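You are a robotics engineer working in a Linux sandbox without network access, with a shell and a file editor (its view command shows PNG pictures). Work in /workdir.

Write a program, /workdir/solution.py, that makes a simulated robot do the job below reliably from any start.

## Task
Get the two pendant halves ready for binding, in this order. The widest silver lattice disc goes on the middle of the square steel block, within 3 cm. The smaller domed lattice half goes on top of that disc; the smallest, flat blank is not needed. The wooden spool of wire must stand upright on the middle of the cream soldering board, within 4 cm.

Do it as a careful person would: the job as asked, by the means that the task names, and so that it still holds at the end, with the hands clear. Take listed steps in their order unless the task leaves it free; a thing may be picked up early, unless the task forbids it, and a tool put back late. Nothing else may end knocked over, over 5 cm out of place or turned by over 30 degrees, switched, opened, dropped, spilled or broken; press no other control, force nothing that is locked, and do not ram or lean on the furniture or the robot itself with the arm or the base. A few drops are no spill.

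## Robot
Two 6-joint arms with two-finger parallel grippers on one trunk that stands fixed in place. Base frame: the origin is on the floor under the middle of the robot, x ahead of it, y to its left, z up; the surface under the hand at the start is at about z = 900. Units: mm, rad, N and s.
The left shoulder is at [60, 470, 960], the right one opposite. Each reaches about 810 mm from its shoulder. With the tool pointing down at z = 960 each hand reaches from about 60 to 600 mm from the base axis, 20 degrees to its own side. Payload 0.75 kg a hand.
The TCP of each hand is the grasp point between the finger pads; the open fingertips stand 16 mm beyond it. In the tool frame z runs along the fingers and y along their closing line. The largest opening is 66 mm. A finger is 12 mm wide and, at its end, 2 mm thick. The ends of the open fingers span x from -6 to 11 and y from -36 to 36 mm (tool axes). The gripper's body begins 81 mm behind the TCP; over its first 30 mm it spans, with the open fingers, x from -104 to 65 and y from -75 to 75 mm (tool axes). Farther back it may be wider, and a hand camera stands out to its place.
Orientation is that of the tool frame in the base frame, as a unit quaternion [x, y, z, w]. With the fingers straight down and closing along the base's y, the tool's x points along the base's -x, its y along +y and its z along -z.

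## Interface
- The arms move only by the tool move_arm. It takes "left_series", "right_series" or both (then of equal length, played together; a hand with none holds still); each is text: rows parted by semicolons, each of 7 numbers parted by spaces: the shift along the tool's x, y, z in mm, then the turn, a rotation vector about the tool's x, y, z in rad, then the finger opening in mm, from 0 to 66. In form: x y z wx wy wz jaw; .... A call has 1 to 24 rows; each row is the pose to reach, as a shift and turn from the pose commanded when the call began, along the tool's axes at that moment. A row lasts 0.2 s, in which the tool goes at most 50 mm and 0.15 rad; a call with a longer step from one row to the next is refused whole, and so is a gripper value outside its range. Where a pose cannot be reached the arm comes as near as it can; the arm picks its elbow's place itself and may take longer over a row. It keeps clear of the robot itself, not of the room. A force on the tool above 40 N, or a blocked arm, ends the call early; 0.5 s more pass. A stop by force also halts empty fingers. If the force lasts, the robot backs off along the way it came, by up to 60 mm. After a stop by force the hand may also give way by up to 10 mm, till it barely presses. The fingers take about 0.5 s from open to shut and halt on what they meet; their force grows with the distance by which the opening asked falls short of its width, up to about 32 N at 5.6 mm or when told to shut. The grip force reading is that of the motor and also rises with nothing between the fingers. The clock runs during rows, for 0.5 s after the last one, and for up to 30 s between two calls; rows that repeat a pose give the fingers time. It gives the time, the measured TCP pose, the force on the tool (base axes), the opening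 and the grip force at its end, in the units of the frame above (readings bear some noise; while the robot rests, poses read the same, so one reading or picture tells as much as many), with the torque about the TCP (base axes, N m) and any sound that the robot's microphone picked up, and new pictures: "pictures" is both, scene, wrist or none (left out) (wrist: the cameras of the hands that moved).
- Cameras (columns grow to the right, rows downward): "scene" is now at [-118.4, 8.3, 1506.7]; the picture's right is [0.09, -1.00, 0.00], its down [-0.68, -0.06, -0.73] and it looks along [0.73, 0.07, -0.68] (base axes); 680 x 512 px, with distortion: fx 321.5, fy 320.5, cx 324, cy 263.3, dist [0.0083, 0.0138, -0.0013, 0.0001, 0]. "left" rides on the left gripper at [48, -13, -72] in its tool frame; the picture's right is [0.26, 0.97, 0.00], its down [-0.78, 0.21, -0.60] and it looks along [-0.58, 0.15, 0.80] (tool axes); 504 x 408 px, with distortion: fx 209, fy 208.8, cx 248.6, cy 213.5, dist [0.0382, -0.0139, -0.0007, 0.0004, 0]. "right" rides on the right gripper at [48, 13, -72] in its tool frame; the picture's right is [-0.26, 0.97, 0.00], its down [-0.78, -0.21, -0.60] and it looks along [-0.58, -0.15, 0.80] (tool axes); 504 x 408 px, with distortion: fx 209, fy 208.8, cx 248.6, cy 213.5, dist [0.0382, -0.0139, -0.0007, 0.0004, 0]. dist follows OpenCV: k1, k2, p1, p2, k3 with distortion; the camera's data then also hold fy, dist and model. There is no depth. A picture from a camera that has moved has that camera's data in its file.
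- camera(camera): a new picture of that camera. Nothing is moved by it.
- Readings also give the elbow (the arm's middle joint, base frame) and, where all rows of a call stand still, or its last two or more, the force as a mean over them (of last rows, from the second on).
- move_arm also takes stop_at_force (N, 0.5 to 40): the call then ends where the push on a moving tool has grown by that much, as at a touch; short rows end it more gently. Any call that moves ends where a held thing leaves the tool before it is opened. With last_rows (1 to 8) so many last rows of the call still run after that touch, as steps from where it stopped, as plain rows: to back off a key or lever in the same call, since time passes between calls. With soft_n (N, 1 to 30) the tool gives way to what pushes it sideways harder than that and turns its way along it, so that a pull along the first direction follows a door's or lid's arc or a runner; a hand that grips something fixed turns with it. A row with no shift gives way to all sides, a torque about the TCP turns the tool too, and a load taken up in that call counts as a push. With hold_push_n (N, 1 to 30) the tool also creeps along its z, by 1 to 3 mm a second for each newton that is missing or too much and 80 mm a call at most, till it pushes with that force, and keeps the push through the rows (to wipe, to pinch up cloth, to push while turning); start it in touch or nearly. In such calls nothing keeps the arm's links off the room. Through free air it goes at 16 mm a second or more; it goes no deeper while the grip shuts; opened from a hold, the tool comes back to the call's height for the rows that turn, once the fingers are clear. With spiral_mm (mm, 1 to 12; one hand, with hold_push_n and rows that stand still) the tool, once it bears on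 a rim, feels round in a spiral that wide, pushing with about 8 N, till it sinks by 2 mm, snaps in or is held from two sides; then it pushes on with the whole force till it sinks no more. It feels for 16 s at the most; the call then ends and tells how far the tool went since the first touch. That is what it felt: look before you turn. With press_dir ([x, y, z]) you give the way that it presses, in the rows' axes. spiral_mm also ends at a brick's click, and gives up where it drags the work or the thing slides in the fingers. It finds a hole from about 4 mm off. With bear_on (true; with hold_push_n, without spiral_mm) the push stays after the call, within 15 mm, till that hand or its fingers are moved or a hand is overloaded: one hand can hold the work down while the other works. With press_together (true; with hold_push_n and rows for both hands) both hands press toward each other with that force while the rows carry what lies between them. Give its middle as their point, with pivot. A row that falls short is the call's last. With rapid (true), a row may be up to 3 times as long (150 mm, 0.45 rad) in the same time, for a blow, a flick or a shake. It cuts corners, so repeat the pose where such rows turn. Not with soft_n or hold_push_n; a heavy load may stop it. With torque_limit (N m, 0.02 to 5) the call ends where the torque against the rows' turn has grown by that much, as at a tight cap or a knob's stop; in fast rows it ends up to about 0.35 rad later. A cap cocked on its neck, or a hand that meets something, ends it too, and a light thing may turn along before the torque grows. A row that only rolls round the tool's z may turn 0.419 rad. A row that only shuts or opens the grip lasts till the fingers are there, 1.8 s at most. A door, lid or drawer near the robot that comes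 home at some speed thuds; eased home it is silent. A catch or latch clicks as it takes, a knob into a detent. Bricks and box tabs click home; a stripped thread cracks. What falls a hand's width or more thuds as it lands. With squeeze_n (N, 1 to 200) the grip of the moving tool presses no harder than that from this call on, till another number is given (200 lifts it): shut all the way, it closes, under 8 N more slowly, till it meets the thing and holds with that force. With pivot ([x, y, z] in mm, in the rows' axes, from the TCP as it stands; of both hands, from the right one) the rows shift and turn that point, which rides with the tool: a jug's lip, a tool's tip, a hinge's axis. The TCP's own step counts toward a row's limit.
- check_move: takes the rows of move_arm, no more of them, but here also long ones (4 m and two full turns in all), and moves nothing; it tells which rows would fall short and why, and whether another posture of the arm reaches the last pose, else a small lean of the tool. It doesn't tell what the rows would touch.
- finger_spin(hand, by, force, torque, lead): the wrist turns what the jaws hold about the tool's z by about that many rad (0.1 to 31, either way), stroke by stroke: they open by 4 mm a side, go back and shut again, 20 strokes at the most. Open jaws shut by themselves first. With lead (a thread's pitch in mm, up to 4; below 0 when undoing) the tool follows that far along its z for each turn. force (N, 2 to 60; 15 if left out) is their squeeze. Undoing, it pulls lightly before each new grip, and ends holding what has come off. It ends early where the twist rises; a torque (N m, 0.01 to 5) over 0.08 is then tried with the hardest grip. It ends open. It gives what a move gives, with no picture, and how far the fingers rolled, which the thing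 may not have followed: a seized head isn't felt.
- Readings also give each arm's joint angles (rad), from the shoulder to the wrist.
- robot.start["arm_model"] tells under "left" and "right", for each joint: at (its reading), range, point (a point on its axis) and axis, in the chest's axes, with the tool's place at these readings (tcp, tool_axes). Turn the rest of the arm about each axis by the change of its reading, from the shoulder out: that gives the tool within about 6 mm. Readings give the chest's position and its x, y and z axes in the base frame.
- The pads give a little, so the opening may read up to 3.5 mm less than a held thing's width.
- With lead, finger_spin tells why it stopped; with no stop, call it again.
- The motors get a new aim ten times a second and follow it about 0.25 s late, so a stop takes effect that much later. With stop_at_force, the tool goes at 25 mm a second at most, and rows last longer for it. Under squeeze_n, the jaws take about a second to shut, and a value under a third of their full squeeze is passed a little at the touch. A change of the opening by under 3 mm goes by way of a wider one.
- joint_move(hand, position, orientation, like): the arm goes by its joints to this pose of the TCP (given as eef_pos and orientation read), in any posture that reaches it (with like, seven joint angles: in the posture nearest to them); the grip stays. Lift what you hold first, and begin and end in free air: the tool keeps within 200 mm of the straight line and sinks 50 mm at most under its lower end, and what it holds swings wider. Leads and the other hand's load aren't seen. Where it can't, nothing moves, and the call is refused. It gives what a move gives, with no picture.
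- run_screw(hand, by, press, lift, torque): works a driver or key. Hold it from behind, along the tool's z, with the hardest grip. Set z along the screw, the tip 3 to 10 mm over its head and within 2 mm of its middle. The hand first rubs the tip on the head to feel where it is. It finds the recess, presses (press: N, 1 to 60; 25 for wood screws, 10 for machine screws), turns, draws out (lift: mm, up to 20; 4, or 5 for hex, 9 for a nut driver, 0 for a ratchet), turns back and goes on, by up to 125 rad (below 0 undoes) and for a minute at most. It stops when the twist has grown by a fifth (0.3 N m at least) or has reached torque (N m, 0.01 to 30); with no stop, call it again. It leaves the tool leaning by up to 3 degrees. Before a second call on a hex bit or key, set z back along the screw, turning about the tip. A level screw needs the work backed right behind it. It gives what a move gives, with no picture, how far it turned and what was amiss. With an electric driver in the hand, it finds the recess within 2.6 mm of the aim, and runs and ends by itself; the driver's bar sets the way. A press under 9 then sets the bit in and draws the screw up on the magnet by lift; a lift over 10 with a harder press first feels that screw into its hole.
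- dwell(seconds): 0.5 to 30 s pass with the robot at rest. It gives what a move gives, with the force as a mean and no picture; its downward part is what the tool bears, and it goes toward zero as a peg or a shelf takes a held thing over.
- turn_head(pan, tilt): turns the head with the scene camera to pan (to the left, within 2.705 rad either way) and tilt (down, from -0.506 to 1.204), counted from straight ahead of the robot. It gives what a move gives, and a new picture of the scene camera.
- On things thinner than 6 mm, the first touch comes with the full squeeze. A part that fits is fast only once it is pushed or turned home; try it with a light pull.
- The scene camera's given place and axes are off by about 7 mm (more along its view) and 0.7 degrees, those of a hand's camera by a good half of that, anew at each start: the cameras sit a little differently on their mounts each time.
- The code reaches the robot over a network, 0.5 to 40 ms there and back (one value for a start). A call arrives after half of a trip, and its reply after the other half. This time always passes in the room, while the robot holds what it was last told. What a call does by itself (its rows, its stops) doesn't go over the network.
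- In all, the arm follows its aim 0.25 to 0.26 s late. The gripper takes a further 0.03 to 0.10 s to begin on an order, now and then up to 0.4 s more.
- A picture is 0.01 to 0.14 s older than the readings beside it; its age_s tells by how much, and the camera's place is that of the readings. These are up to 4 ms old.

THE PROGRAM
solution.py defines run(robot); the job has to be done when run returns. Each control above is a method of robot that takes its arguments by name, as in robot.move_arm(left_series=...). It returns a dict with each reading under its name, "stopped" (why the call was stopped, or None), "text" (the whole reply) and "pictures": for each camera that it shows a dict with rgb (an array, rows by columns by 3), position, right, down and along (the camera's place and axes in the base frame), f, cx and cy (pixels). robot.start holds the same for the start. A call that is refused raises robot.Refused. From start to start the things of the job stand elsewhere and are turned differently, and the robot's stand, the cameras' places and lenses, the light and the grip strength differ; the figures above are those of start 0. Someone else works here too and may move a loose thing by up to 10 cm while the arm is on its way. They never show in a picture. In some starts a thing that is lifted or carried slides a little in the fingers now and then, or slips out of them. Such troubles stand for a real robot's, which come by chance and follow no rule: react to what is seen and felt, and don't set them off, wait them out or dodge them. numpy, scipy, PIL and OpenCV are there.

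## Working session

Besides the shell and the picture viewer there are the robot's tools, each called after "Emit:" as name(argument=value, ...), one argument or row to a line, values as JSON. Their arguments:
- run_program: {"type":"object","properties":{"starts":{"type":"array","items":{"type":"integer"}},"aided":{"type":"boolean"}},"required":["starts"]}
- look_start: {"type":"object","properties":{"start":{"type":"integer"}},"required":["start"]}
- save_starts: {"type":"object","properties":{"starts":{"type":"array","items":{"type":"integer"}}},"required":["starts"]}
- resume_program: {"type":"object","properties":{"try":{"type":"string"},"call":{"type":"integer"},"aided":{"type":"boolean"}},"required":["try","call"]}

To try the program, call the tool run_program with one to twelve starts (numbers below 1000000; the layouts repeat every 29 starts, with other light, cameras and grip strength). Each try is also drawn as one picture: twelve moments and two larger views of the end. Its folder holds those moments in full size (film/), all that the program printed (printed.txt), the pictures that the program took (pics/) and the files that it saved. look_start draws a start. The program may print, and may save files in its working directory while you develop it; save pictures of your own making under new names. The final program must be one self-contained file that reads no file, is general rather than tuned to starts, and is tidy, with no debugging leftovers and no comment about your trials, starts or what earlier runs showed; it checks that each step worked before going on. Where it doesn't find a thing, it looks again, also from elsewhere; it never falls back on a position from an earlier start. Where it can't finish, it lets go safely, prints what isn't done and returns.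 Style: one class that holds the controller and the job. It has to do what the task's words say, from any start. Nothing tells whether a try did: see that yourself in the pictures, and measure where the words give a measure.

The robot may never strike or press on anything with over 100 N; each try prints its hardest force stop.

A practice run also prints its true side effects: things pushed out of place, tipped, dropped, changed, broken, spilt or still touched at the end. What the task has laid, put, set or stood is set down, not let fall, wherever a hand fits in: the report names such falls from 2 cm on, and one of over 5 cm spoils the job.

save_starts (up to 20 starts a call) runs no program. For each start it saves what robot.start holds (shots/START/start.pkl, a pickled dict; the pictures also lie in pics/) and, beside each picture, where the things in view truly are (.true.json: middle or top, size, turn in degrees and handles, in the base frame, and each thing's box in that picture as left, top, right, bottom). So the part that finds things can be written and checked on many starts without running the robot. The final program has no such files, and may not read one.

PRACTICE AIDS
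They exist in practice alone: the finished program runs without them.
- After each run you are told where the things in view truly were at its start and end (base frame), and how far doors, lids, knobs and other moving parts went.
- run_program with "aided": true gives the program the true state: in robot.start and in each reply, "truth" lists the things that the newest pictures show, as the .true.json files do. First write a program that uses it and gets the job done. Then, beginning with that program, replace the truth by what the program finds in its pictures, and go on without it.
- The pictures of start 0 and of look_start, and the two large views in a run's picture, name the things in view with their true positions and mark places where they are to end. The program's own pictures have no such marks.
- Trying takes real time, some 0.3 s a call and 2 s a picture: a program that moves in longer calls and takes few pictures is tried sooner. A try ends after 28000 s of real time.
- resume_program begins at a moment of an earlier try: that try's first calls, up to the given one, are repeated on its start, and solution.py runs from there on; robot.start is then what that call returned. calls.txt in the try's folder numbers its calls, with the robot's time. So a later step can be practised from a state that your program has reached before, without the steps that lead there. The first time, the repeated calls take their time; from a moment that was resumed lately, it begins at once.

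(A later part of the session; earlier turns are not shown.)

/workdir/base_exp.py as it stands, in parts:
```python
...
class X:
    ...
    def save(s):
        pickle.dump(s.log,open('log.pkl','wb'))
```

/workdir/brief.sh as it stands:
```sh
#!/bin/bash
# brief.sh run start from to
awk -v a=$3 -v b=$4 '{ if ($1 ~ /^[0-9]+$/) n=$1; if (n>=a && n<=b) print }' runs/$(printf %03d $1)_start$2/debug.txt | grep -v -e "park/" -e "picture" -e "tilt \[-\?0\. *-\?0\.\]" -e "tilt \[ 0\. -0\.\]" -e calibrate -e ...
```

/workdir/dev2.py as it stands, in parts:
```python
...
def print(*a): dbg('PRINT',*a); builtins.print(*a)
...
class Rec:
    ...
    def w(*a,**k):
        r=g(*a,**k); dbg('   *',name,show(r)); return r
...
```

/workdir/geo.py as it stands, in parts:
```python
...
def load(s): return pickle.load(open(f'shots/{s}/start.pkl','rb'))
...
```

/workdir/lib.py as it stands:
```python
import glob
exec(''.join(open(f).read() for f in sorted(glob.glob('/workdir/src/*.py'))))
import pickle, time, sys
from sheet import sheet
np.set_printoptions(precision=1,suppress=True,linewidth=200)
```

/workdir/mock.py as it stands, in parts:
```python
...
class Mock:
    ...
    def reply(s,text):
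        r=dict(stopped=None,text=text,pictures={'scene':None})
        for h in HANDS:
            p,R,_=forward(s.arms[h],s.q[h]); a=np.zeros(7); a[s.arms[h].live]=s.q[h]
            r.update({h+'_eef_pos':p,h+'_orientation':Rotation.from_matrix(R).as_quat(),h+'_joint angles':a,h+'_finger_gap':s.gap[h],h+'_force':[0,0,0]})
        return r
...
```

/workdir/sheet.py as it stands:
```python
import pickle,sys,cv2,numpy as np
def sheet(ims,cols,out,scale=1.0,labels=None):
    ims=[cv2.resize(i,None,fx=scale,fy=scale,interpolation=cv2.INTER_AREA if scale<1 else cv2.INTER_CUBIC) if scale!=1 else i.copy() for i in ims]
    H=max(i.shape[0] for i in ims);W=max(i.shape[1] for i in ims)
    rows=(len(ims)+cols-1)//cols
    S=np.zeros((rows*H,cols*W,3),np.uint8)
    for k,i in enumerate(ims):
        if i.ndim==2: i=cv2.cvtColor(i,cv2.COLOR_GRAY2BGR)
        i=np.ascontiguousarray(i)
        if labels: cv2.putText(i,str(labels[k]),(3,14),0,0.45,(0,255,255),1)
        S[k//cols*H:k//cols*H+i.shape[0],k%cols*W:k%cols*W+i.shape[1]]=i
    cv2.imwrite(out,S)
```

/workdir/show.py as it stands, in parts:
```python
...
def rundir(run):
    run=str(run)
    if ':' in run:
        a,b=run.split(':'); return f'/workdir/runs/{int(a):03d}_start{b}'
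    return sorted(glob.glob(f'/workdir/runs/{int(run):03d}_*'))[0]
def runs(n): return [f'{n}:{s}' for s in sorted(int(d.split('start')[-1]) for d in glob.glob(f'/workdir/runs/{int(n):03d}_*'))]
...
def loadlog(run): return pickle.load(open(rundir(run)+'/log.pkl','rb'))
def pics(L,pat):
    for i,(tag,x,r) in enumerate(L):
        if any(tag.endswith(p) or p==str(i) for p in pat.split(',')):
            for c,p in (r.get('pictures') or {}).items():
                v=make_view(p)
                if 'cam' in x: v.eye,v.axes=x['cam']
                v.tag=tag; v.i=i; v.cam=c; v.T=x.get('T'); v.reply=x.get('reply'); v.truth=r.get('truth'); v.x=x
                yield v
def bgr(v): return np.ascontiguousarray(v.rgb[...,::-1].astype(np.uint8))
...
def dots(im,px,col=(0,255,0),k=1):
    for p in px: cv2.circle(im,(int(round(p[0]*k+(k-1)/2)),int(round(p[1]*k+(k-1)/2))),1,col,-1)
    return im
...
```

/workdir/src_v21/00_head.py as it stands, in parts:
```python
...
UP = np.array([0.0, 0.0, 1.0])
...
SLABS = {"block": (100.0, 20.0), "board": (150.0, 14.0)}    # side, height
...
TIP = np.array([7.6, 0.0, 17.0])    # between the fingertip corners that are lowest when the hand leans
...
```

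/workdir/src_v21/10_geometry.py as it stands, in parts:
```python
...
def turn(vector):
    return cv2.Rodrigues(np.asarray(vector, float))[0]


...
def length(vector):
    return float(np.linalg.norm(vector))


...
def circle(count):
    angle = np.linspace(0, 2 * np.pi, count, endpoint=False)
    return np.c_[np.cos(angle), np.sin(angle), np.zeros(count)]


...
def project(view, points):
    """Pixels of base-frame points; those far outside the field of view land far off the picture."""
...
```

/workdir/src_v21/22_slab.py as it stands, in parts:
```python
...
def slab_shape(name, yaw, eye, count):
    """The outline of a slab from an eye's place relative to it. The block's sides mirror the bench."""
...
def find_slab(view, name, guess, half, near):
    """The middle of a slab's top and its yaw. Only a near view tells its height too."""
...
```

Emit:
run_program(
  starts=[133,171,174,195,130,148,186,189],
  aided=true,
)

```text
start 133: the program ran to its end; ended at 88 s after 49 calls; force stops 0; side effects: none; picture: runs/037_start133/film.png
truly, at the start (base frame, mm): part-formed pendant half middle [436.0, 149.0, 902.0], turned -59.0 degrees; steel bench block top [559.0, 1.0, 920.0], turned -52.0 degrees; finished pendant half middle [289.0, -74.0, 904.0], turned 160.0 degrees; binding wire spool middle [621.0, -184.0, 925.0], turned -137.0 degrees; soldering board top [301.0, -270.0, 914.0], turned -96.0 degrees; soldering board middle [301.0, -270.0, 907.0], turned -94.0 degrees; smallest ball punch middle [560.0, 624.0, 950.0], turned -90.0 degrees; silver ring middle [493.0, -363.0, 906.0], turned -90.0 degrees; silver ring middle [485.0, -387.0, 906.0], turned -90.0 degrees; slim ball punch middle [560.0, 572.0, 951.0], turned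 -90.0 degrees; parts dish middle [505.0, -380.0, 909.0], turned -90.0 degrees; silver ring middle [517.0, -363.0, 906.0], turned -90.0 degrees; silver ring middle [505.0, -401.0, 906.0], turned -90.0 degrees; silver ring middle [525.0, -386.0, 906.0], turned -90.0 degrees; smaller ball punch middle [560.0, 520.0, 952.0], turned -90.0 degrees; hand file middle [580.0, -375.0, 911.0], turned -86.0 degrees
truly, at the end (base frame, mm): part-formed pendant half middle [436.0, 149.0, 902.0], turned -59.0 degrees; steel bench block top [559.0, 1.0, 920.0], turned -52.0 degrees; finished pendant half middle [289.0, -74.0, 904.0], turned 160.0 degrees; binding wire spool middle [302.0, -267.0, 939.0], turned -107.0 degrees; soldering board top [301.0, -270.0, 914.0], turned -96.0 degrees; butane torch middle [516.0, -626.0, 972.0], turned -70.0 degrees; smallest ball punch middle [560.0, 624.0, 950.0], turned -90.0 degrees; slim ball punch middle [560.0, 572.0, 951.0], turned -90.0 degrees; smaller ball punch middle [560.0, 520.0, 952.0], turned -90.0 degrees; pendant blank middle [515.0, -490.0, 901.0], turned -90.0 degrees
truly, parts that move: spark button slides from 0 (shut) to 5 (open) mm: -0 at the start, -0 to -0 on the way, -0 at the end; gas knob turns from 0 (shut) to 90 (open) degrees: 0 at the start, 0 to 0 on the way, 0 at the end; chain-nose pliers handle turns from 0 (shut) to 28 (open) degrees: 0 at the start, 0 to 0 on the way, 0 at the end
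Trouble: looking for the spool at [ 628. -196.] showed nothing.
The spool is 3 mm from the middle of the board.
Not done: nothing

start 171: the program ran to its end; ended at 69 s after 44 calls; force stops 0; side effects: none; picture: runs/037_start171/film.png
truly, at the start (base frame, mm): part-formed pendant half middle [385.0, 296.0, 902.0], turned 103.0 degrees; steel bench block top [536.0, 179.0, 920.0], turned -56.0 degrees; finished pendant half middle [332.0, 99.0, 904.0], turned 53.0 degrees; binding wire spool middle [605.0, -66.0, 925.0], turned -41.0 degrees; soldering board top [301.0, -183.0, 914.0], turned -82.0 degrees; soldering board middle [301.0, -183.0, 907.0], turned -80.0 degrees; steel bench block middle [536.0, 179.0, 910.0], turned -50.0 degrees; medium doming die middle [560.0, 320.0, 926.0], turned -90.0 degrees; silver ring middle [478.0, -263.0, 906.0], turned -90.0 degrees; silver ring middle [470.0, -287.0, 906.0], turned -90.0 degrees; silver ring middle [502.0, -263.0, 906.0], turned -90.0 degrees; parts dish middle [490.0, -280.0, 909.0], turned -90.0 degrees; hand file middle [565.0, -275.0, 911.0], turned -86.0 degrees; silver ring middle [490.0, -301.0, 906.0], turned -90.0 degrees; silver ring middle [510.0, -287.0, 906.0], turned -90.0 degrees
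truly, at the end (base frame, mm): part-formed pendant half middle [385.0, 296.0, 902.0], turned 103.0 degrees; steel bench block top [536.0, 179.0, 920.0], turned -56.0 degrees; finished pendant half middle [332.0, 99.0, 904.0], turned 53.0 degrees; binding wire spool middle [299.0, -181.0, 939.0], turned -13.0 degrees; soldering board top [301.0, -183.0, 914.0], turned -82.0 degrees; gas knob middle [495.0, -510.0, 1056.0], turned to 0.0 degrees (shut 0.0, open 90.0); nail brush middle [512.0, -750.0, 917.0], turned -90.0 degrees; spark button middle [486.0, -484.0, 1025.0], slid to -0.0 (shut 0.0, open 5.0); smallest ball punch middle [560.0, 724.0, 950.0], turned -90.0 degrees; slim ball punch middle [560.0, 672.0, 951.0], turned -90.0 degrees; butane torch middle [501.0, -526.0, 972.0], turned -70.0 degrees; smaller ball punch middle [560.0, 620.0, 952.0], turned -90.0 degrees; small ball punch middle [560.0, 568.0, 953.0], turned -90.0 degrees; punch rack middle [560.0, 620.0, 920.0], turned -90.0 degrees; medium ball punch middle [560.0, 516.0, 955.0], turned -90.0 degrees
truly, parts that move: gas knob turns from 0 (shut) to 90 (open) degrees: 0 at the start, 0 to 0 on the way, 0 at the end; spark button slides from 0 (shut) to 5 (open) mm: -0 at the start, -0 to -0 on the way, -0 at the end; chain-nose pliers handle turns from 0 (shut) to 28 (open) degrees: 0 at the start, 0 to 0 on the way, 0 at the end
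The spool is 2 mm from the middle of the board.
The job is done.

start 174: the program ran to its end; ended at 70 s after 43 calls; force stops 0; side effects: none; picture: runs/037_start174/film.png
truly, at the start (base frame, mm): part-formed pendant half middle [461.0, 305.0, 902.0], turned 46.0 degrees; steel bench block top [600.0, 221.0, 920.0], turned 63.0 degrees; finished pendant half middle [325.0, 286.0, 904.0], turned 131.0 degrees; binding wire spool middle [679.0, 56.0, 925.0], turned -179.0 degrees; soldering board top [400.0, 82.0, 914.0], turned -11.0 degrees; gas knob middle [610.0, -387.0, 1056.0], turned to 0.0 degrees (shut 0.0, open 90.0); soldering board middle [400.0, 82.0, 907.0], turned -9.0 degrees; spark button middle [601.0, -361.0, 1025.0], slid to -0.0 (shut 0.0, open 5.0); butane torch middle [616.0, -403.0, 972.0], turned -70.0 degrees; steel bench block middle [600.0, 221.0, 910.0], turned 69.0 degrees; medium doming die middle [610.0, 370.0, 926.0], turned -90.0 degrees; nail brush middle [562.0, -700.0, 917.0], turned -90.0 degrees
truly, at the end (base frame, mm): part-formed pendant half middle [461.0, 305.0, 902.0], turned 46.0 degrees; steel bench block top [600.0, 221.0, 920.0], turned 63.0 degrees; finished pendant half middle [325.0, 286.0, 904.0], turned 131.0 degrees; binding wire spool middle [401.0, 86.0, 939.0], turned 123.0 degrees; soldering board top [400.0, 82.0, 914.0], turned -11.0 degrees; nail brush middle [562.0, -700.0, 917.0], turned -90.0 degrees; slim ball punch middle [610.0, 722.0, 951.0], turned -90.0 degrees; smaller ball punch middle [610.0, 670.0, 952.0], turned -90.0 degrees; smallest ball punch middle [610.0, 774.0, 950.0], turned -90.0 degrees; small ball punch middle [610.0, 618.0, 953.0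], turned -90.0 degrees; punch rack middle [610.0, 670.0, 920.0], turned -90.0 degrees
truly, parts that move: gas knob turns from 0 (shut) to 90 (open) degrees: 0 at the start, 0 to 0 on the way, 0 at the end; spark button slides from 0 (shut) to 5 (open) mm: -0 at the start, -0 to -0 on the way, -0 at the end; chain-nose pliers handle turns from 0 (shut) to 28 (open) degrees: 0 at the start, 0 to 0 on the way, 0 at the end
The spool is 4 mm from the middle of the board.
The job is done.

start 195: the program ran to its end; ended at 68 s after 51 calls; force stops 0; side effects: none; picture: runs/037_start195/film.png
truly, at the start (base frame, mm): part-formed pendant half middle [266.0, 319.0, 902.0], turned -103.0 degrees; steel bench block top [567.0, 184.0, 920.0], turned -175.0 degrees; finished pendant half middle [280.0, 185.0, 904.0], turned 132.0 degrees; binding wire spool middle [495.0, 13.0, 925.0], turned 117.0 degrees; soldering board top [313.0, -8.0, 914.0], turned 41.0 degrees; gas knob middle [560.0, -453.0, 1056.0], turned to 0.0 degrees (shut 0.0, open 90.0); spark button middle [551.0, -427.0, 1025.0], slid to -0.0 (shut 0.0, open 5.0); butane torch middle [566.0, -469.0, 972.0], turned -70.0 degrees; medium doming die middle [560.0, 320.0, 926.0], turned -90.0 degrees; steel bench block middle [567.0, 184.0, 910.0], turned -169.0 degrees; pendant blank middle [565.0, -333.0, 901.0], turned -90.0 degrees; medium ball punch middle [560.0, 516.0, 955.0], turned -90.0 degrees; soldering board middle [313.0, -8.0, 907.0], turned 43.0 degrees; nail brush middle [512.0, -750.0, 917.0], turned -90.0 degrees; parts dish middle [555.0, -223.0, 909.0], turned -90.0 degrees
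truly, at the end (base frame, mm): part-formed pendant half middle [266.0, 319.0, 902.0], turned -103.0 degrees; steel bench block top [567.0, 184.0, 920.0], turned -175.0 degrees; finished pendant half middle [280.0, 185.0, 904.0], turned 132.0 degrees; binding wire spool middle [319.0, -18.0, 939.0], turned 102.0 degrees; soldering board top [313.0, -8.0, 914.0], turned 41.0 degrees; nail brush middle [512.0, -750.0, 917.0], turned -90.0 degrees; smallest ball punch middle [560.0, 724.0, 950.0], turned -90.0 degrees; slim ball punch middle [560.0, 672.0, 951.0], turned -90.0 degrees; smaller ball punch middle [560.0, 620.0, 952.0], turned -90.0 degrees; small ball punch middle [560.0, 568.0, 953.0], turned -90.0 degrees; punch rack middle [560.0, 620.0, 920.0], turned -90.0 degrees; medium ball punch middle [560.0, 516.0, 955.0], turned -90.0 degrees; gas knob middle [560.0, -453.0, 1056.0], turned to 0.0 degrees (shut 0.0, open 90.0)
truly, parts that move: gas knob turns from 0 (shut) to 90 (open) degrees: 0 at the start, 0 to 0 on the way, 0 at the end; spark button slides from 0 (shut) to 5 (open) mm: -0 at the start, -0 to -0 on the way, -0 at the end; chain-nose pliers handle turns from 0 (shut) to 28 (open) degrees: 0 at the start, 0 to 0 on the way, 0 at the end
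The spool is 12 mm from the middle of the board.
The job is done.

start 130: the program ran to its end; ended at 71 s after 44 calls; force stops 0; side effects: none; picture: runs/037_start130/film.png
truly, at the start (base frame, mm): part-formed pendant half middle [377.0, 261.0, 902.0], turned 94.0 degrees; steel bench block top [564.0, 154.0, 920.0], turned 52.0 degrees; finished pendant half middle [329.0, 98.0, 904.0], turned 117.0 degrees; binding wire spool middle [653.0, 47.0, 925.0], turned -167.0 degrees; soldering board top [364.0, -38.0, 914.0], turned -6.0 degrees; soldering board middle [364.0, -38.0, 907.0], turned -4.0 degrees; silver ring middle [543.0, -198.0, 906.0], turned -90.0 degrees; silver ring middle [535.0, -222.0, 906.0], turned -90.0 degrees; parts dish middle [555.0, -215.0, 909.0], turned -90.0 degrees; silver ring middle [567.0, -198.0, 906.0], turned -90.0 degrees; steel bench block middle [564.0, 154.0, 910.0], turned 58.0 degrees; silver ring middle [555.0, -236.0, 906.0], turned -90.0 degrees; silver ring middle [575.0, -221.0, 906.0], turned -90.0 degrees; hand file middle [630.0, -210.0, 911.0], turned -86.0 degrees; medium doming die middle [560.0, 420.0, 926.0], turned -90.0 degrees; pendant blank middle [565.0, -325.0, 901.0], turned -90.0 degrees
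truly, at the end (base frame, mm): part-formed pendant half middle [377.0, 261.0, 902.0], turned 94.0 degrees; steel bench block top [564.0, 154.0, 920.0], turned 52.0 degrees; finished pendant half middle [329.0, 98.0, 904.0], turned 117.0 degrees; binding wire spool middle [364.0, -61.0, 939.0], turned 158.0 degrees; soldering board top [364.0, -38.0, 914.0], turned -6.0 degrees; nail brush middle [512.0, -650.0, 917.0], turned -90.0 degrees; smaller ball punch middle [560.0, 720.0, 952.0], turned -90.0 degrees; small ball punch middle [560.0, 668.0, 953.0], turned -90.0 degrees; slim ball punch middle [560.0, 772.0, 951.0], turned -90.0 degrees; medium ball punch middle [560.0, 616.0, 955.0], turned -90.0 degrees; smallest ball punch middle [560.0, 824.0, 950.0], turned -90.0 degrees; punch rack middle [560.0, 720.0, 920.0], turned -90.0 degrees; gas knob middle [560.0, -445.0, 1056.0], turned to 0.0 degrees (shut 0.0, open 90.0)
truly, parts that move: gas knob turns from 0 (shut) to 90 (open) degrees: 0 at the start, 0 to 0 on the way, 0 at the end; spark button slides from 0 (shut) to 5 (open) mm: -0 at the start, -0 to -0 on the way, -0 at the end; chain-nose pliers handle turns from 0 (shut) to 28 (open) degrees: 0 at the start, 0 to 0 on the way, 0 at the end
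The spool is 23 mm from the middle of the board.
The job is done.

start 148: the program ran to its end; ended at 108 s after 64 calls; force stops 0; side effects: none; picture: runs/037_start148/film.png
truly, at the start (base frame, mm): part-formed pendant half middle [357.0, 235.0, 902.0], turned -152.0 degrees; steel bench block top [491.0, 194.0, 920.0], turned 81.0 degrees; finished pendant half middle [394.0, 85.0, 904.0], turned -83.0 degrees; binding wire spool middle [634.0, 77.0, 925.0], turned 116.0 degrees; soldering board top [327.0, -112.0, 914.0], turned -156.0 degrees; soldering board middle [327.0, -112.0, 907.0], turned -154.0 degrees; steel bench block middle [491.0, 194.0, 910.0], turned 87.0 degrees; medium doming die middle [560.0, 320.0, 926.0], turned -90.0 degrees; silver ring middle [543.0, -227.0, 906.0], turned -90.0 degrees; silver ring middle [535.0, -251.0, 906.0], turned -90.0 degrees; silver ring middle [567.0, -227.0, 906.0], turned -90.0 degrees; parts dish middle [555.0, -244.0, 909.0], turned -90.0 degrees; silver ring middle [555.0, -265.0, 906.0], turned -90.0 degrees; silver ring middle [575.0, -251.0, 906.0], turned -90.0 degrees; hand file middle [630.0, -239.0, 911.0], turned -86.0 degrees; medium ball punch middle [560.0, 516.0, 955.0], turned -90.0 degrees
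truly, at the end (base frame, mm): part-formed pendant half middle [357.0, 235.0, 902.0], turned -152.0 degrees; steel bench block top [491.0, 194.0, 920.0], turned 81.0 degrees; finished pendant half middle [394.0, 85.0, 904.0], turned -83.0 degrees; binding wire spool middle [328.0, -126.0, 939.0], turned 30.0 degrees; soldering board top [327.0, -112.0, 914.0], turned -156.0 degrees; nail brush middle [512.0, -750.0, 917.0], turned -90.0 degrees; smallest ball punch middle [560.0, 724.0, 950.0], turned -90.0 degrees; slim ball punch middle [560.0, 672.0, 951.0], turned -90.0 degrees; smaller ball punch middle [560.0, 620.0, 952.0], turned -90.0 degrees; small ball punch middle [560.0, 568.0, 953.0], turned -90.0 degrees; punch rack middle [560.0, 620.0, 920.0], turned -90.0 degrees; gas knob middle [560.0, -474.0, 1056.0], turned to 0.0 degrees (shut 0.0, open 90.0); medium ball punch middle [560.0, 516.0, 955.0], turned -90.0 degrees; spark button middle [551.0, -449.0, 1025.0], slid to -0.0 (shut 0.0, open 5.0)
truly, parts that move: gas knob turns from 0 (shut) to 90 (open) degrees: 0 at the start, 0 to 0 on the way, 0 at the end; spark button slides from 0 (shut) to 5 (open) mm: -0 at the start, -0 to -0 on the way, -0 at the end; chain-nose pliers handle turns from 0 (shut) to 28 (open) degrees: 0 at the start, 0 to 0 on the way, 0 at the end
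Trouble: looking for the spool at [650.  72.] showed nothing.
The spool is 8 mm from the middle of the board.
Not done: nothing

start 186: the program ran to its end; ended at 67 s after 44 calls; force stops 0; side effects: none; picture: runs/037_start186/film.png
truly, at the start (base frame, mm): part-formed pendant half middle [432.0, 155.0, 902.0], turned 172.0 degrees; steel bench block top [670.0, 107.0, 920.0], turned 60.0 degrees; finished pendant half middle [449.0, 3.0, 904.0], turned 50.0 degrees; binding wire spool middle [565.0, -5.0, 925.0], turned -27.0 degrees; soldering board top [472.0, -183.0, 914.0], turned -157.0 degrees; soldering board middle [472.0, -183.0, 907.0], turned -155.0 degrees; medium doming die middle [610.0, 270.0, 926.0], turned -90.0 degrees; steel bench block middle [670.0, 107.0, 910.0], turned 66.0 degrees
truly, at the end (base frame, mm): part-formed pendant half middle [432.0, 155.0, 902.0], turned 172.0 degrees; steel bench block top [670.0, 107.0, 920.0], turned 60.0 degrees; finished pendant half middle [449.0, 3.0, 904.0], turned 50.0 degrees; binding wire spool middle [484.0, -176.0, 939.0], turned -38.0 degrees; soldering board top [472.0, -183.0, 914.0], turned -157.0 degrees; nail brush middle [562.0, -800.0, 917.0], turned -90.0 degrees; smallest ball punch middle [610.0, 674.0, 950.0], turned -90.0 degrees; slim ball punch middle [610.0, 622.0, 951.0], turned -90.0 degrees
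truly, parts that move: chain-nose pliers handle turns from 0 (shut) to 28 (open) degrees: 0 at the start, 0 to 0 on the way, 0 at the end; spark button slides from 0 (shut) to 5 (open) mm: -0 at the start, -0 to -0 on the way, -0 at the end
The spool is 14 mm from the middle of the board.
The job is done.

start 189: the program ran to its end; ended at 62 s after 29 calls; force stops 0; side effects: wire spool tipped; picture: runs/037_start189/film.png
truly, at the start (base frame, mm): part-formed pendant half middle [439.0, 279.0, 902.0], turned -126.0 degrees; steel bench block top [545.0, 157.0, 920.0], turned -47.0 degrees; finished pendant half middle [406.0, 69.0, 904.0], turned 99.0 degrees; binding wire spool middle [548.0, 25.0, 925.0], turned 34.0 degrees; soldering board top [345.0, -55.0, 914.0], turned -173.0 degrees; soldering board middle [345.0, -55.0, 907.0], turned -171.0 degrees; steel bench block middle [545.0, 157.0, 910.0], turned -41.0 degrees; medium doming die middle [610.0, 320.0, 926.0], turned -90.0 degrees; silver ring middle [550.0, -263.0, 906.0], turned -90.0 degrees; silver ring middle [542.0, -287.0, 906.0], turned -90.0 degrees; silver ring middle [574.0, -263.0, 906.0], turned -90.0 degrees; parts dish middle [562.0, -280.0, 909.0], turned -90.0 degrees; silver ring middle [562.0, -301.0, 906.0], turned -90.0 degrees; silver ring middle [582.0, -286.0, 906.0], turned -90.0 degrees; hand file middle [637.0, -275.0, 911.0], turned -86.0 degrees
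truly, at the end (base frame, mm): part-formed pendant half middle [439.0, 279.0, 902.0], turned -126.0 degrees; steel bench block top [545.0, 157.0, 920.0], turned -47.0 degrees; finished pendant half middle [406.0, 69.0, 904.0], turned 99.0 degrees; binding wire spool middle [460.0, -39.0, 917.0], turned 87.0 degrees; soldering board top [345.0, -55.0, 914.0], turned -173.0 degrees; gas knob middle [567.0, -510.0, 1056.0], turned to 0.0 degrees (shut 0.0, open 90.0); smallest ball punch middle [610.0, 724.0, 950.0], turned -90.0 degrees; slim ball punch middle [610.0, 672.0, 951.0], turned -90.0 degrees; spark button middle [558.0, -484.0, 1025.0], slid to -0.0 (shut 0.0, open 5.0); smaller ball punch middle [610.0, 620.0, 952.0], turned -90.0 degrees; butane torch middle [573.0, -526.0, 972.0], turned -70.0 degrees; small ball punch middle [610.0, 568.0, 953.0], turned -90.0 degrees
truly, parts that move: gas knob turns from 0 (shut) to 90 (open) degrees: 0 at the start, 0 to 0 on the way, 0 at the end; spark button slides from 0 (shut) to 5 (open) mm: -0 at the start, -0 to -0 on the way, -0 at the end; chain-nose pliers handle turns from 0 (shut) to 28 (open) degrees: 0 at the start, 0 to 0 on the way, 0 at the end
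Trouble: looking for the spool at [538.  14.] showed nothing.
Trouble: stopped in row 13 (right hand): the held thing left the tool; the commanded pose is now the measured one.
Not done: placing the spool
```

```bash
cd /workdir && for s in 133 171 174 195 130 148 186 189; do echo == $s; grep -e BACK runs/037_start$s/debug.txt | sed 's/  */ /g'; grep -B1 "BACK 80" runs/037_start$s/debug.txt | head -1| sed 's/  */ /g'; done; bash brief.sh 37 130 10 44 110
```

```text
== 133
BACK 25 0.8 [ 300.4 -270.7 912.3] [0.1 0.4] 0.53
BACK 45 0.8 [ 302.3 -270.3 911.5] [0.2 0.5] 0.6
BACK 60 0.8 [ 303.3 -268.8 910.7] [0.3 0.5] 0.61
BACK 80 0.8 [ 304.4 -266.3 910.2] guess [ 291.2 -276.9 912.7]
 * find_slab [ 304.4 -266.3 910.2] tilt [-0.4 0.5] seen 0.79 score 0.47
== 171
BACK 25 0.9 [ 302.8 -184.7 910.3] [1.6 1.2] 0.33
BACK 45 0.9 [ 304.9 -187.6 910.7] [2.1 2.1] 0.45
BACK 60 0.9 [ 305.3 -189.1 909.8] [2.1 2.3] 0.48
BACK 80 0.9 [ 306.2 -190.4 909.4] guess [ 348.1 -176. 911.8]
 * find_slab [ 306.2 -190.4 909.4] tilt [2. 2.3] seen 0.54 score 0.35
== 174
BACK 25 1.0 [399.2 83.1 910.1] [ 0.4 -0.7] 0.42
BACK 45 1.0 [396.8 80.3 909.3] [ 0.4 -1.9] 0.48
BACK 60 1.0 [395.8 80.1 909.2] [ 0.6 -1.8] 0.5
BACK 80 1.0 [397.6 85. 910. ] guess [399.3 80.4 915.2]
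 * find_slab [397.6 85. 910. ] tilt [ 0.8 -0.3] seen 0.55 score 0.29
== 195
BACK 25 0.6 [314. -2.2 910.1] [1.4 0. ] 0.51
BACK 45 0.6 [311.6 0.6 909.5] [1.1 0.3] 0.51
BACK 60 0.6 [320.2 -9.3 909.3] [ 1.5 -0.3] 0.64
BACK 80 0.6 [321.2 -10.9 909. ] guess [312.2 -3.5 911.3]
 * find_slab [321.2 -10.9 909. ] tilt [ 2.2 -0.2] seen 0.62 score 0.28
== 130
BACK 25 0.95 [371.4 -49. 902.8] [ 0.6 -1.4] 0.43
BACK 45 0.95 [373.2 -58.5 899.2] [ 1. -1.7] 0.45
BACK 60 0.95 [352.8 -52.7 905. ] [ 4.5 -4.1] 0.58
BACK 80 0.95 [351.4 -56.7 903.6] guess [369. -41.9 910.3]
 * find_slab [351.4 -56.7 903.6] tilt [ 4.5 -4.1] seen 0.62 score 0.28
== 148
BACK 25 1.15 [ 332.2 -113.7 917.7] [-2.1 0.2] 0.47
BACK 45 1.15 [ 381.2 -229.1 889.4] [-0.2 0.6] 0.48
BACK 60 1.15 [ 332.2 -118.5 918.4] [-2.2 0.5] 0.62
BACK 80 1.15 [ 332.1 -122.5 919.2] guess [ 328.7 -110.7 906.6]
 * find_slab [ 332.1 -122.5 919.2] tilt [-1.6 0.6] seen 0.74 score 0.35
== 186
BACK 25 0.75 [ 471.1 -183.9 909.4] [-1.2 0.5] 0.52
BACK 45 0.75 [ 471.1 -183.7 909.3] [-1.1 0.5] 0.59
BACK 60 0.75 [ 470.6 -184.2 908.7] [-1.2 0.5] 0.64
BACK 80 0.75 [ 481.7 -178.1 908.4] guess [ 469.4 -183.5 909.7]
 * find_slab [ 481.7 -178.1 908.4] tilt [-1.9 0.8] seen 0.70 score 0.36
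== 189
 10 spool/reach l [630 54 940] F [-18, 15, -0] 66.0
 11 spool/reach l [630 54 942] F [8, -5, -5] 66.0
 12 spool/reach l [655 37 916] F [-25, 17, -0] 66.0
 13 spool/reach l [658. 35 927] F [13, -11, -3] 66.0
 14 spool/reach l [655 37 923] F [25, -19, -1] 66.0
 15 grasp/set_jaw l [655 38. 924. ] F [17, -13, 0] 31.0
 T binding w [655, 50, 926] 1
 16 carry/reach l [654 37 941] F [-3, 3, -8] 31.0
 T binding w [653, 49, 943] 1
 17 sight_goal/carry l [452 -5 971] F [14, -13, -2] 31.0
 T binding w [461, 2, 953] 5
 18 sight_goal/carry l [361 -25. 970] F [10, -14, -2] 31.0
 T binding w [371, -19, 952] 5
 * find_slab [371 -49. 902] tilt [0 -1] seen 0.43 score 0.26
BACK 25 0.95 [371 -49. 902] [0 -1] 0.43
 20 sight_goal/carry l [357 -5 970] F [10, -14, -2] 31.0
 T binding w [367, 1, 953] 5
 * find_slab [373 -58 899] tilt [1. -1] seen 0.45 score 0.25
BACK 45 0.95 [373 -58 899] [1. -1] 0.45
 22 sight_goal/carry l [352 9 971] F [9, -13, -2] 31.0
 T binding w [362, 15, 953] 5
 * find_slab [352 -52 905. ] tilt [4 -4] seen 0.58 score 0.28
BACK 60 0.95 [352 -52 905. ] [4 -4] 0.58
 24 sight_goal/carry l [346 28 970] F [10, -13, -3] 31.0
 T binding w [356, 34, 952] 5
 * find_slab [351 -56 903] tilt [4 -4] seen 0.62 score 0.28
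BACK 80 0.95 [351 -56 903] guess [369. -41 910]
 26 hover/reach l [352 -63 959] F [-10, 13, -0] 31.0
 T binding w [362, -57, 940] 6
 27 set_down/sink l [352 -64 959] F [-2, 4, 4] 31.0
 28 set_down/sink l [352 -66 959] F [-0, 0, 5] 31.0
 29 set_down/sink l [352 -67 959] F [3, -2, 7] 31.0
 30 set_down/sink l [352 -68 959] F [4, -3, 8] 31.0
 31 set_down/sink l [354. -68 958] F [4, -2, 9] 31.0
 32 set_down/sink l [354 -69 958] F [5, -3, 10] 31.0
 33 set_down/sink l [354 -70. 957] F [3, -0, 11] 31.0
 34 set_down/sink l [355 -70 956] F [5, -1, 11] 31.0
 35 set_down/sink l [355 -70 954] F [4, -0, 12] 31.0
 36 set_down/sink l [355 -71 953] F [3, 0, 14] 31.0
 37 set_down/sink l [354 -70 951] F [-0, 0, 8] 31.0
 38 set_down/release/set_jaw l [352 -67 933] F [-0, -1, 3] 66.0
 39 release/reach l [337 -31 975] F [9, -12, -4] 66.0
 40 confirm/look_down_on l [338 -16 1015] F [-12, 21, -9] 66.0
 * find_slab [370 -35 911] tilt [2 -3] seen 0.77 score 0.45
 * find_spool [369 -58 912. ] tilt [0 -3] seen 0.90 score 2.42
PRINT The spool is 23 mm from the middle of the board.
 * read_scene S[365 -68 914]+-2 Y[352 -62 914]--1 Y[584 -188 900]--1 Y[692 -142 900]--1 Y[352 -62 914]--2 Y[35
PRINT The job is done.
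```

```bash
cd /workdir && cat show.py | head -40; cat src/10_geometry.py | sed -n 1,103p | grep -A8 -e "def make_view" -e "def greyness" -e "def log_colours"
```

```text
from lib import *
import functools
def rundir(run):
    run=str(run)
    if ':' in run:
        a,b=run.split(':'); return f'/workdir/runs/{int(a):03d}_start{b}'
    return sorted(glob.glob(f'/workdir/runs/{int(run):03d}_*'))[0]
def runs(n): return [f'{n}:{s}' for s in sorted(int(d.split('start')[-1]) for d in glob.glob(f'/workdir/runs/{int(n):03d}_*'))]
@functools.lru_cache(None)
def loadlog(run): return pickle.load(open(rundir(run)+'/log.pkl','rb'))
def pics(L,pat):
    for i,(tag,x,r) in enumerate(L):
        if any(tag.endswith(p) or p==str(i) for p in pat.split(',')):
            for c,p in (r.get('pictures') or {}).items():
                v=make_view(p)
                if 'cam' in x: v.eye,v.axes=x['cam']
                v.tag=tag; v.i=i; v.cam=c; v.T=x.get('T'); v.reply=x.get('reply'); v.truth=r.get('truth'); v.x=x
                yield v
def bgr(v): return np.ascontiguousarray(v.rgb[...,::-1].astype(np.uint8))
def expand(a): return [q for r in a.split(',') for q in ([r] if ':' in r else runs(r))]
if __name__=='__main__':
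    V=[(r,v) for r in expand(sys.argv[1]) for v in pics(loadlog(r),sys.argv[2])]
    sheet([bgr(v) if v.cam=='scene' else bgr(v)[:300] for r,v in V],int(sys.argv[3]),'v/a.png',float(sys.argv[4]),labels=[f'{r} {v.i} {v.tag.split(":")[-1]}' for r,v in V])
NAMES={'disc':'part-formed pendant half','dome':'finished pendant half','spool':'binding wire spool','die':'medium doming die','blank':'pendant blank','block':'steel bench block','board':'soldering board'}
def tpos(things,k):
    for t in things:
        if t['name']==NAMES[k] and 'centre' in t: return np.array(t['centre'])
    for t in things:
        if t['name']==NAMES[k] and 'top' in t: return np.array(t['top'])
def surveys(rs=None):
    for r in rs or runs(5)+runs(6):
        v=next(pics(loadlog(r),'survey')); v.name=r; yield v
def starts(n=40):
    import json
    for s in range(n):
        v=make_view(pickle.load(open(f'shots/{s}/start.pkl','rb'))['pictures']['scene']); v.truth=json.load(open(f'shots/{s}/pics/000_scene.true.json'))['things']; v.name=f's{s}'; yield v
def dots(im,px,col=(0,255,0),k=1):
    for p in px: cv2.circle(im,(int(round(p[0]*k+(k-1)/2)),int(round(p[1]*k+(k-1)/2))),1,col,-1)
    return im
def allsurveys(rs=None):
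def make_view(picture):
    axes = np.array([picture["right"], picture["down"], picture["along"]], float).T
    return SimpleNamespace(
        rgb=np.asarray(picture["rgb"], np.float32),
        lens=np.array([[picture["f"], 0, picture["cx"]],
                       [0, picture.get("fy", picture["f"]), picture["cy"]], [0, 0, 1.0]]),
        dist=np.array(picture.get("dist", np.zeros(5)), float),
        axes=Rotation.from_matrix(axes).as_matrix(),
        eye=np.array(picture["position"], float))
--
def greyness(rgb):
    """About 0.45 on the red bench and 1 on metal."""
    return (0.5 * (rgb[..., 1] + rgb[..., 2]) + 2) / (rgb[..., 0] + 4)
```

```bash
cd /workdir && cat > t62.py <<'EOF'
from show import *
ims=[];lab=[]
for r,i in (('37:130',25),('37:186',None),('37:148',-3),('37:195',None)):
    V=[v for v in pics(loadlog(r),'sight_goal')]
    v=V[-3] if i==-3 else V[-1]
    guess=[w.x['guess'] for w in V if 'guess' in w.x][-1]
    s=find_slab(v,'board',guess,120,True)
    pts,_=slab_shape('board',s.yaw,v.eye-s.centre,24)
    px=project(v,s.centre+pts@(turn([*s.tilt,0])@turn(UP*s.yaw)).T)
    im=dots(bgr(v),px[np.abs(px).max(1)<2000]); ims.append(im); lab.append(r)
sheet(ims,2,'v/a.png',1.0,labels=lab)
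EOF
python3 t62.py
```

```text
(no output)
```

View /workdir/v/a.png

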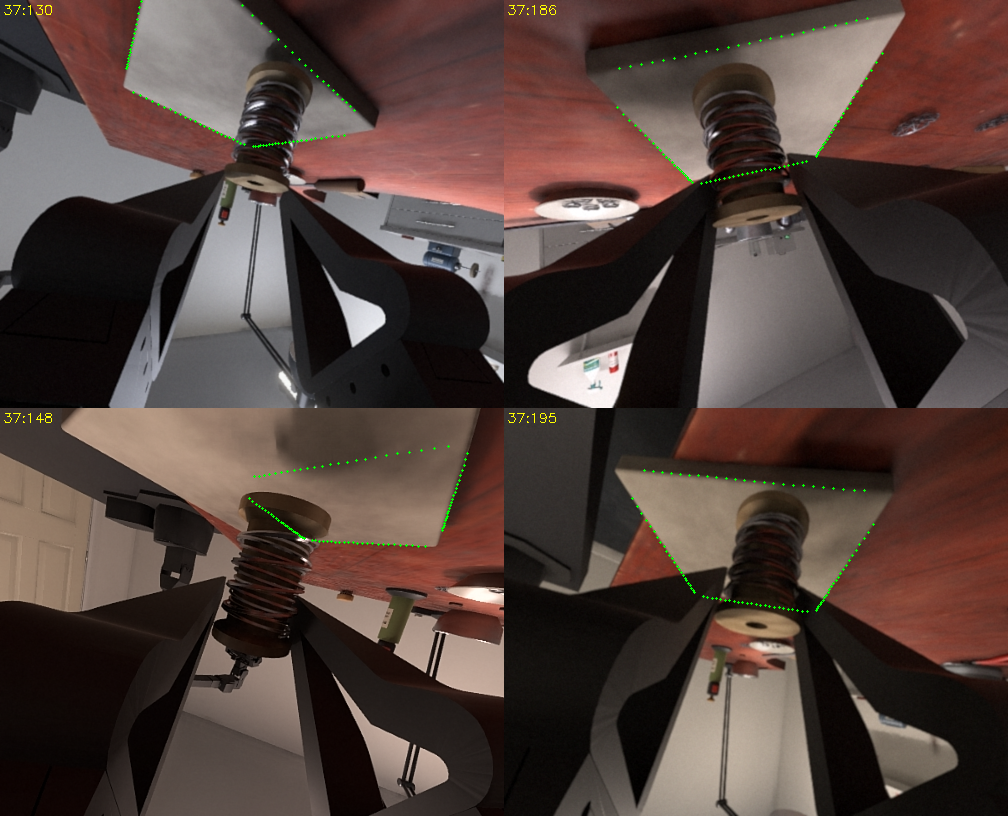

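```bash
cd /workdir && cat > t63.py <<'EOF'
from show import *
import json
# collect board pictures
out=[]
for n in (17,19,20,25,29,33,36,37):
    for r in runs(n):
        s=int(r.split(':')[1])
        try: L=pickle.load(open(rundir(r)+'/log.pkl','rb'))
        except Exception: continue
        T=json.load(open(f'shots/{s%29}/pics/000_scene.true.json'))['things']
        b=np.array([t['top'] for t in T if t['name']=='soldering board' and 'top' in t][0])
        for v in pics(L,'sight_goal,confirm'):
            h=v.cam; R=Rotation.from_quat(v.reply[h+'_orientation']).as_matrix(); tip=np.array(v.reply[h+'_eef_pos'])+R@TIP
            if length((tip-b)[:2])<125:
                out.append(dict(r=r,i=v.i,tag=v.tag.split(':')[-1],rgb=v.rgb.astype(np.uint8),lens=v.lens,dist=v.dist,axes=v.axes,eye=v.eye,b=b,tip=tip,R=R,gap=v.reply[h+'_finger_gap']))
pickle.dump(out,open('boards.pkl','wb')); print(len(out))
EOF
python3 t63.py; cat lib.py | head -20; nproc
```

```text
108
import glob
exec(''.join(open(f).read() for f in sorted(glob.glob('/workdir/src/*.py'))))
import pickle, time, sys
from sheet import sheet
np.set_printoptions(precision=1,suppress=True,linewidth=200)
2
```

```bash
cd /workdir && sed -i "s#'sight_goal,confirm'#'sight_goal,confirm/look_down_on'#" t63.py && python3 t63.py && cat > t64.py <<'EOF'
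import lib
from lib import *
B=pickle.load(open('boards.pkl','rb'))
def shape_factory(mode):
    def slab_shape(name, yaw, eye, count):
        side, height = SLABS[name]
        points, tangents = [], []
        for outward in circle(4):
            faces_eye = (turn(UP * yaw) @ outward) @ eye > side / 2
            drops = {'old':[height],'top':[0.0],'both':[0.0,height]}[mode] if name == "board" and faces_eye else [0.0]
            along = np.cross(UP, outward)
            for drop in drops:
                points += [side * (outward / 2 + share * along) - drop * UP for share in np.linspace(-0.44, 0.44, count)]
                tangents += [along] * count
        return np.array(points), np.array(tangents)
    return slab_shape
mode=sys.argv[1]
if mode!='src': lib.slab_shape=shape_factory(mode)
rng=np.random.default_rng(0); rows=[]
for b in B:
    v=SimpleNamespace(rgb=b['rgb'].astype(np.float32),lens=b['lens'],dist=b['dist'],axes=b['axes'],eye=b['eye'])
    sight='sight' in b['tag']
    s=find_slab(v,'board',b['b']+rng.normal(0,[8,8,2])-[0,0,3],120 if sight else 40,True)
    rows.append((sight,int(b['r'].split(':')[0]),int(b['r'].split(':')[1]),b['i'],length((b['tip']-b['b'])[:2]),length((s.centre-b['b'])[:2]),s.centre[2]-914,np.degrees(length(s.tilt)),s.seen,s.score))
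np.save(f'boards_{mode}.npy',np.array(rows))
EOF
cat > t65.py <<'EOF'
import numpy as np,sys
np.set_printoptions(precision=2,suppress=True,linewidth=200)
for m in sys.argv[1:]:
    R=np.load(f'boards_{m}.npy')
    for nm,k in(('sight far',(R[:,0]==1)&(R[:,4]>45)),('sight close',(R[:,0]==1)&(R[:,4]<=45)),('confirm',R[:,0]==0)):
        r=R[k]; print(m,nm,len(r),'err',np.percentile(r[:,5],[50,75,90,95]),'>12:',(r[:,5]>12).sum(),'>25:',(r[:,5]>25).sum(),'tilt',np.percentile(r[:,7],[50,90]),'seen',np.percentile(r[:,8],[0,5,25,50]))
EOF
export OMP_NUM_THREADS=1 OPENBLAS_NUM_THREADS=1; time (python3 t64.py old & python3 t64.py top; wait; python3 t64.py both); python3 t65.py old top both
```

```text
194
old sight far 93 err [ 9.4  13.4  19.61 22.56] >12: 32 >25: 3 tilt [2.08 4.3 ] seen [0.41 0.51 0.61 0.66]
old sight close 15 err [ 6.04 11.18 15.29 16.02] >12: 4 >25: 0 tilt [1.86 3.09] seen [0.33 0.36 0.44 0.48]
old confirm 86 err [ 6.1   9.84 13.08 15.59] >12: 12 >25: 1 tilt [1.88 3.5 ] seen [0.64 0.65 0.71 0.75]
top sight far 93 err [ 7.55  9.77 12.19 13.61] >12: 10 >25: 1 tilt [1.77 4.31] seen [0.48 0.54 0.64 0.7 ]
top sight close 15 err [ 5.28  7.53 10.9  13.38] >12: 2 >25: 0 tilt [2.01 3.66] seen [0.33 0.39 0.47 0.5 ]
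top confirm 86 err [ 6.3   9.65 12.67 14.94] >12: 12 >25: 1 tilt [1.67 3.54] seen [0.59 0.66 0.71 0.76]
both sight far 93 err [ 5.08  9.7  13.12 14.58] >12: 13 >25: 3 tilt [2.41 4.89] seen [0.37 0.41 0.49 0.54]
both sight close 15 err [ 5.69  7.47 13.14 28.86] >12: 2 >25: 1 tilt [1.93 3.79] seen [0.28 0.3  0.35 0.42]
both confirm 86 err [ 6.27  9.65 12.76 15.04] >12: 12 >25: 1 tilt [1.7 3.4] seen [0.51 0.54 0.62 0.72]
real	0m51.923s
user	1m12.067s
sys	0m3.269s
```

```bash
cd /workdir && python3 - <<'EOF'
import numpy as np
np.set_printoptions(precision=2,suppress=True,linewidth=200)
T=np.load('boards_top.npy'); O=np.load('boards_old.npy')
k=np.argsort(-T[:,5])[:8]; print(np.c_[T[k],O[k,5]])
k=T[:,1]==37; print(np.c_[T[k][:,2:],O[k,5]])
EOF
```

```text
[[  1.    19.   131.   103.    69.06  29.88  11.5    3.13   0.73   0.31  34.93]
 [  0.    19.   131.   116.    40.64  28.23   6.86   2.7    0.71   0.42  29.19]
 [  1.    29.   168.    96.    73.67  23.58  -0.58   1.53   0.79   0.42  28.3 ]
 [  1.    20.   139.    88.    79.86  22.86  -0.8    1.76   0.76   0.42  27.92]
 [  0.    20.   136.   135.    26.28  17.04   5.42   3.96   0.59   0.4   16.83]
 [  1.    37.   195.    20.    44.6   16.25  -3.85   2.46   0.5    0.32  16.26]
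 [  0.    17.   117.   124.    33.17  15.64   5.51   3.23   0.7    0.44  15.64]
 [  0.    33.   175.   111.    25.92  15.44   3.27   3.11   0.71   0.46  15.45]]
[[130.    19.    13.18   5.28  -6.35   4.03   0.52   0.29  13.33]
 [130.    21.    33.5    7.66  -7.     4.32   0.56   0.32  14.37]
 [130.    23.    48.57   9.17  -7.08   4.42   0.61   0.29  18.54]
 [130.    25.    68.48  11.22  -7.62   4.43   0.67   0.3   22.53]
 [130.    41.    33.39   7.52  -2.73   3.8    0.78   0.45   7.32]
 [133.    24.    25.76   2.89  -1.05   0.53   0.55   0.38   1.06]
 [133.    26.    45.58   4.72  -0.64   0.71   0.64   0.42   1.3 ]
 [133.    28.    60.77   6.39  -0.16   0.84   0.62   0.45   2.59]
 [133.    30.    80.65   8.44   0.3    0.93   0.79   0.51   4.99]
 [133.    47.     7.25   0.86  -1.6    0.13   0.8    0.52   0.86]
 [148.    29.    16.19  12.15   2.75   2.66   0.46   0.23  15.91]
 [148.    32.    35.35   3.97   5.17   1.91   0.61   0.27   6.12]
 [148.    34.    49.92   5.73   6.02   2.12   0.62   0.33   8.39]
 [148.    36.    70.21   3.54   6.53   2.14   0.76   0.28  11.69]
 [148.    61.    77.73   6.28   0.68   0.52   0.73   0.47   2.18]
 [171.    17.    30.6    2.53  -3.74   2.01   0.33   0.26   2.53]
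 [171.    19.    20.97   6.04  -3.29   2.93   0.45   0.29   6.04]
 [171.    21.    23.04   7.41  -4.17   3.11   0.48   0.33   7.41]
 [171.    23.    34.67   9.03  -4.6    3.05   0.54   0.35   9.03]
 [171.    42.    14.5    4.84  -1.2    1.86   0.7    0.45   4.84]
 [174.    16.    12.98   1.32  -3.93   0.81   0.42   0.27   1.32]
 [174.    18.    33.34   3.75  -4.67   1.93   0.48   0.27   3.  ]
 [174.    20.    48.83   2.82  -4.34   1.21   0.55   0.32   4.43]
 [174.    22.    68.75   3.4   -4.29   1.21   0.65   0.35   3.42]
 [174.    40.    14.08   1.08  -1.19   0.73   0.76   0.44   1.08]
 [186.    15.    21.47   1.3   -4.57   1.24   0.52   0.3    1.3 ]
 [186.    17.    40.86   1.18  -4.75   1.22   0.59   0.31   1.18]
 [186.    19.    55.97   0.73  -5.39   1.42   0.65   0.33   1.74]
 [186.    21.    76.57   1.46  -4.95   1.96   0.78   0.39  10.82]
 [186.    42.     1.85   5.73  -0.42   1.52   0.68   0.4    5.73]
 [195.    17.    26.83   5.92  -3.88   1.41   0.5    0.29   5.92]
 [195.    20.    44.6   16.25  -3.85   2.46   0.5    0.32  16.26]
 [195.    22.    59.11   5.07  -4.61   1.51   0.66   0.34   7.3 ]
 [195.    24.    80.18   5.13  -4.55   1.58   0.64   0.29   8.74]
 [195.    48.    16.61   7.56  -1.64   1.27   0.69   0.43   7.56]]
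```

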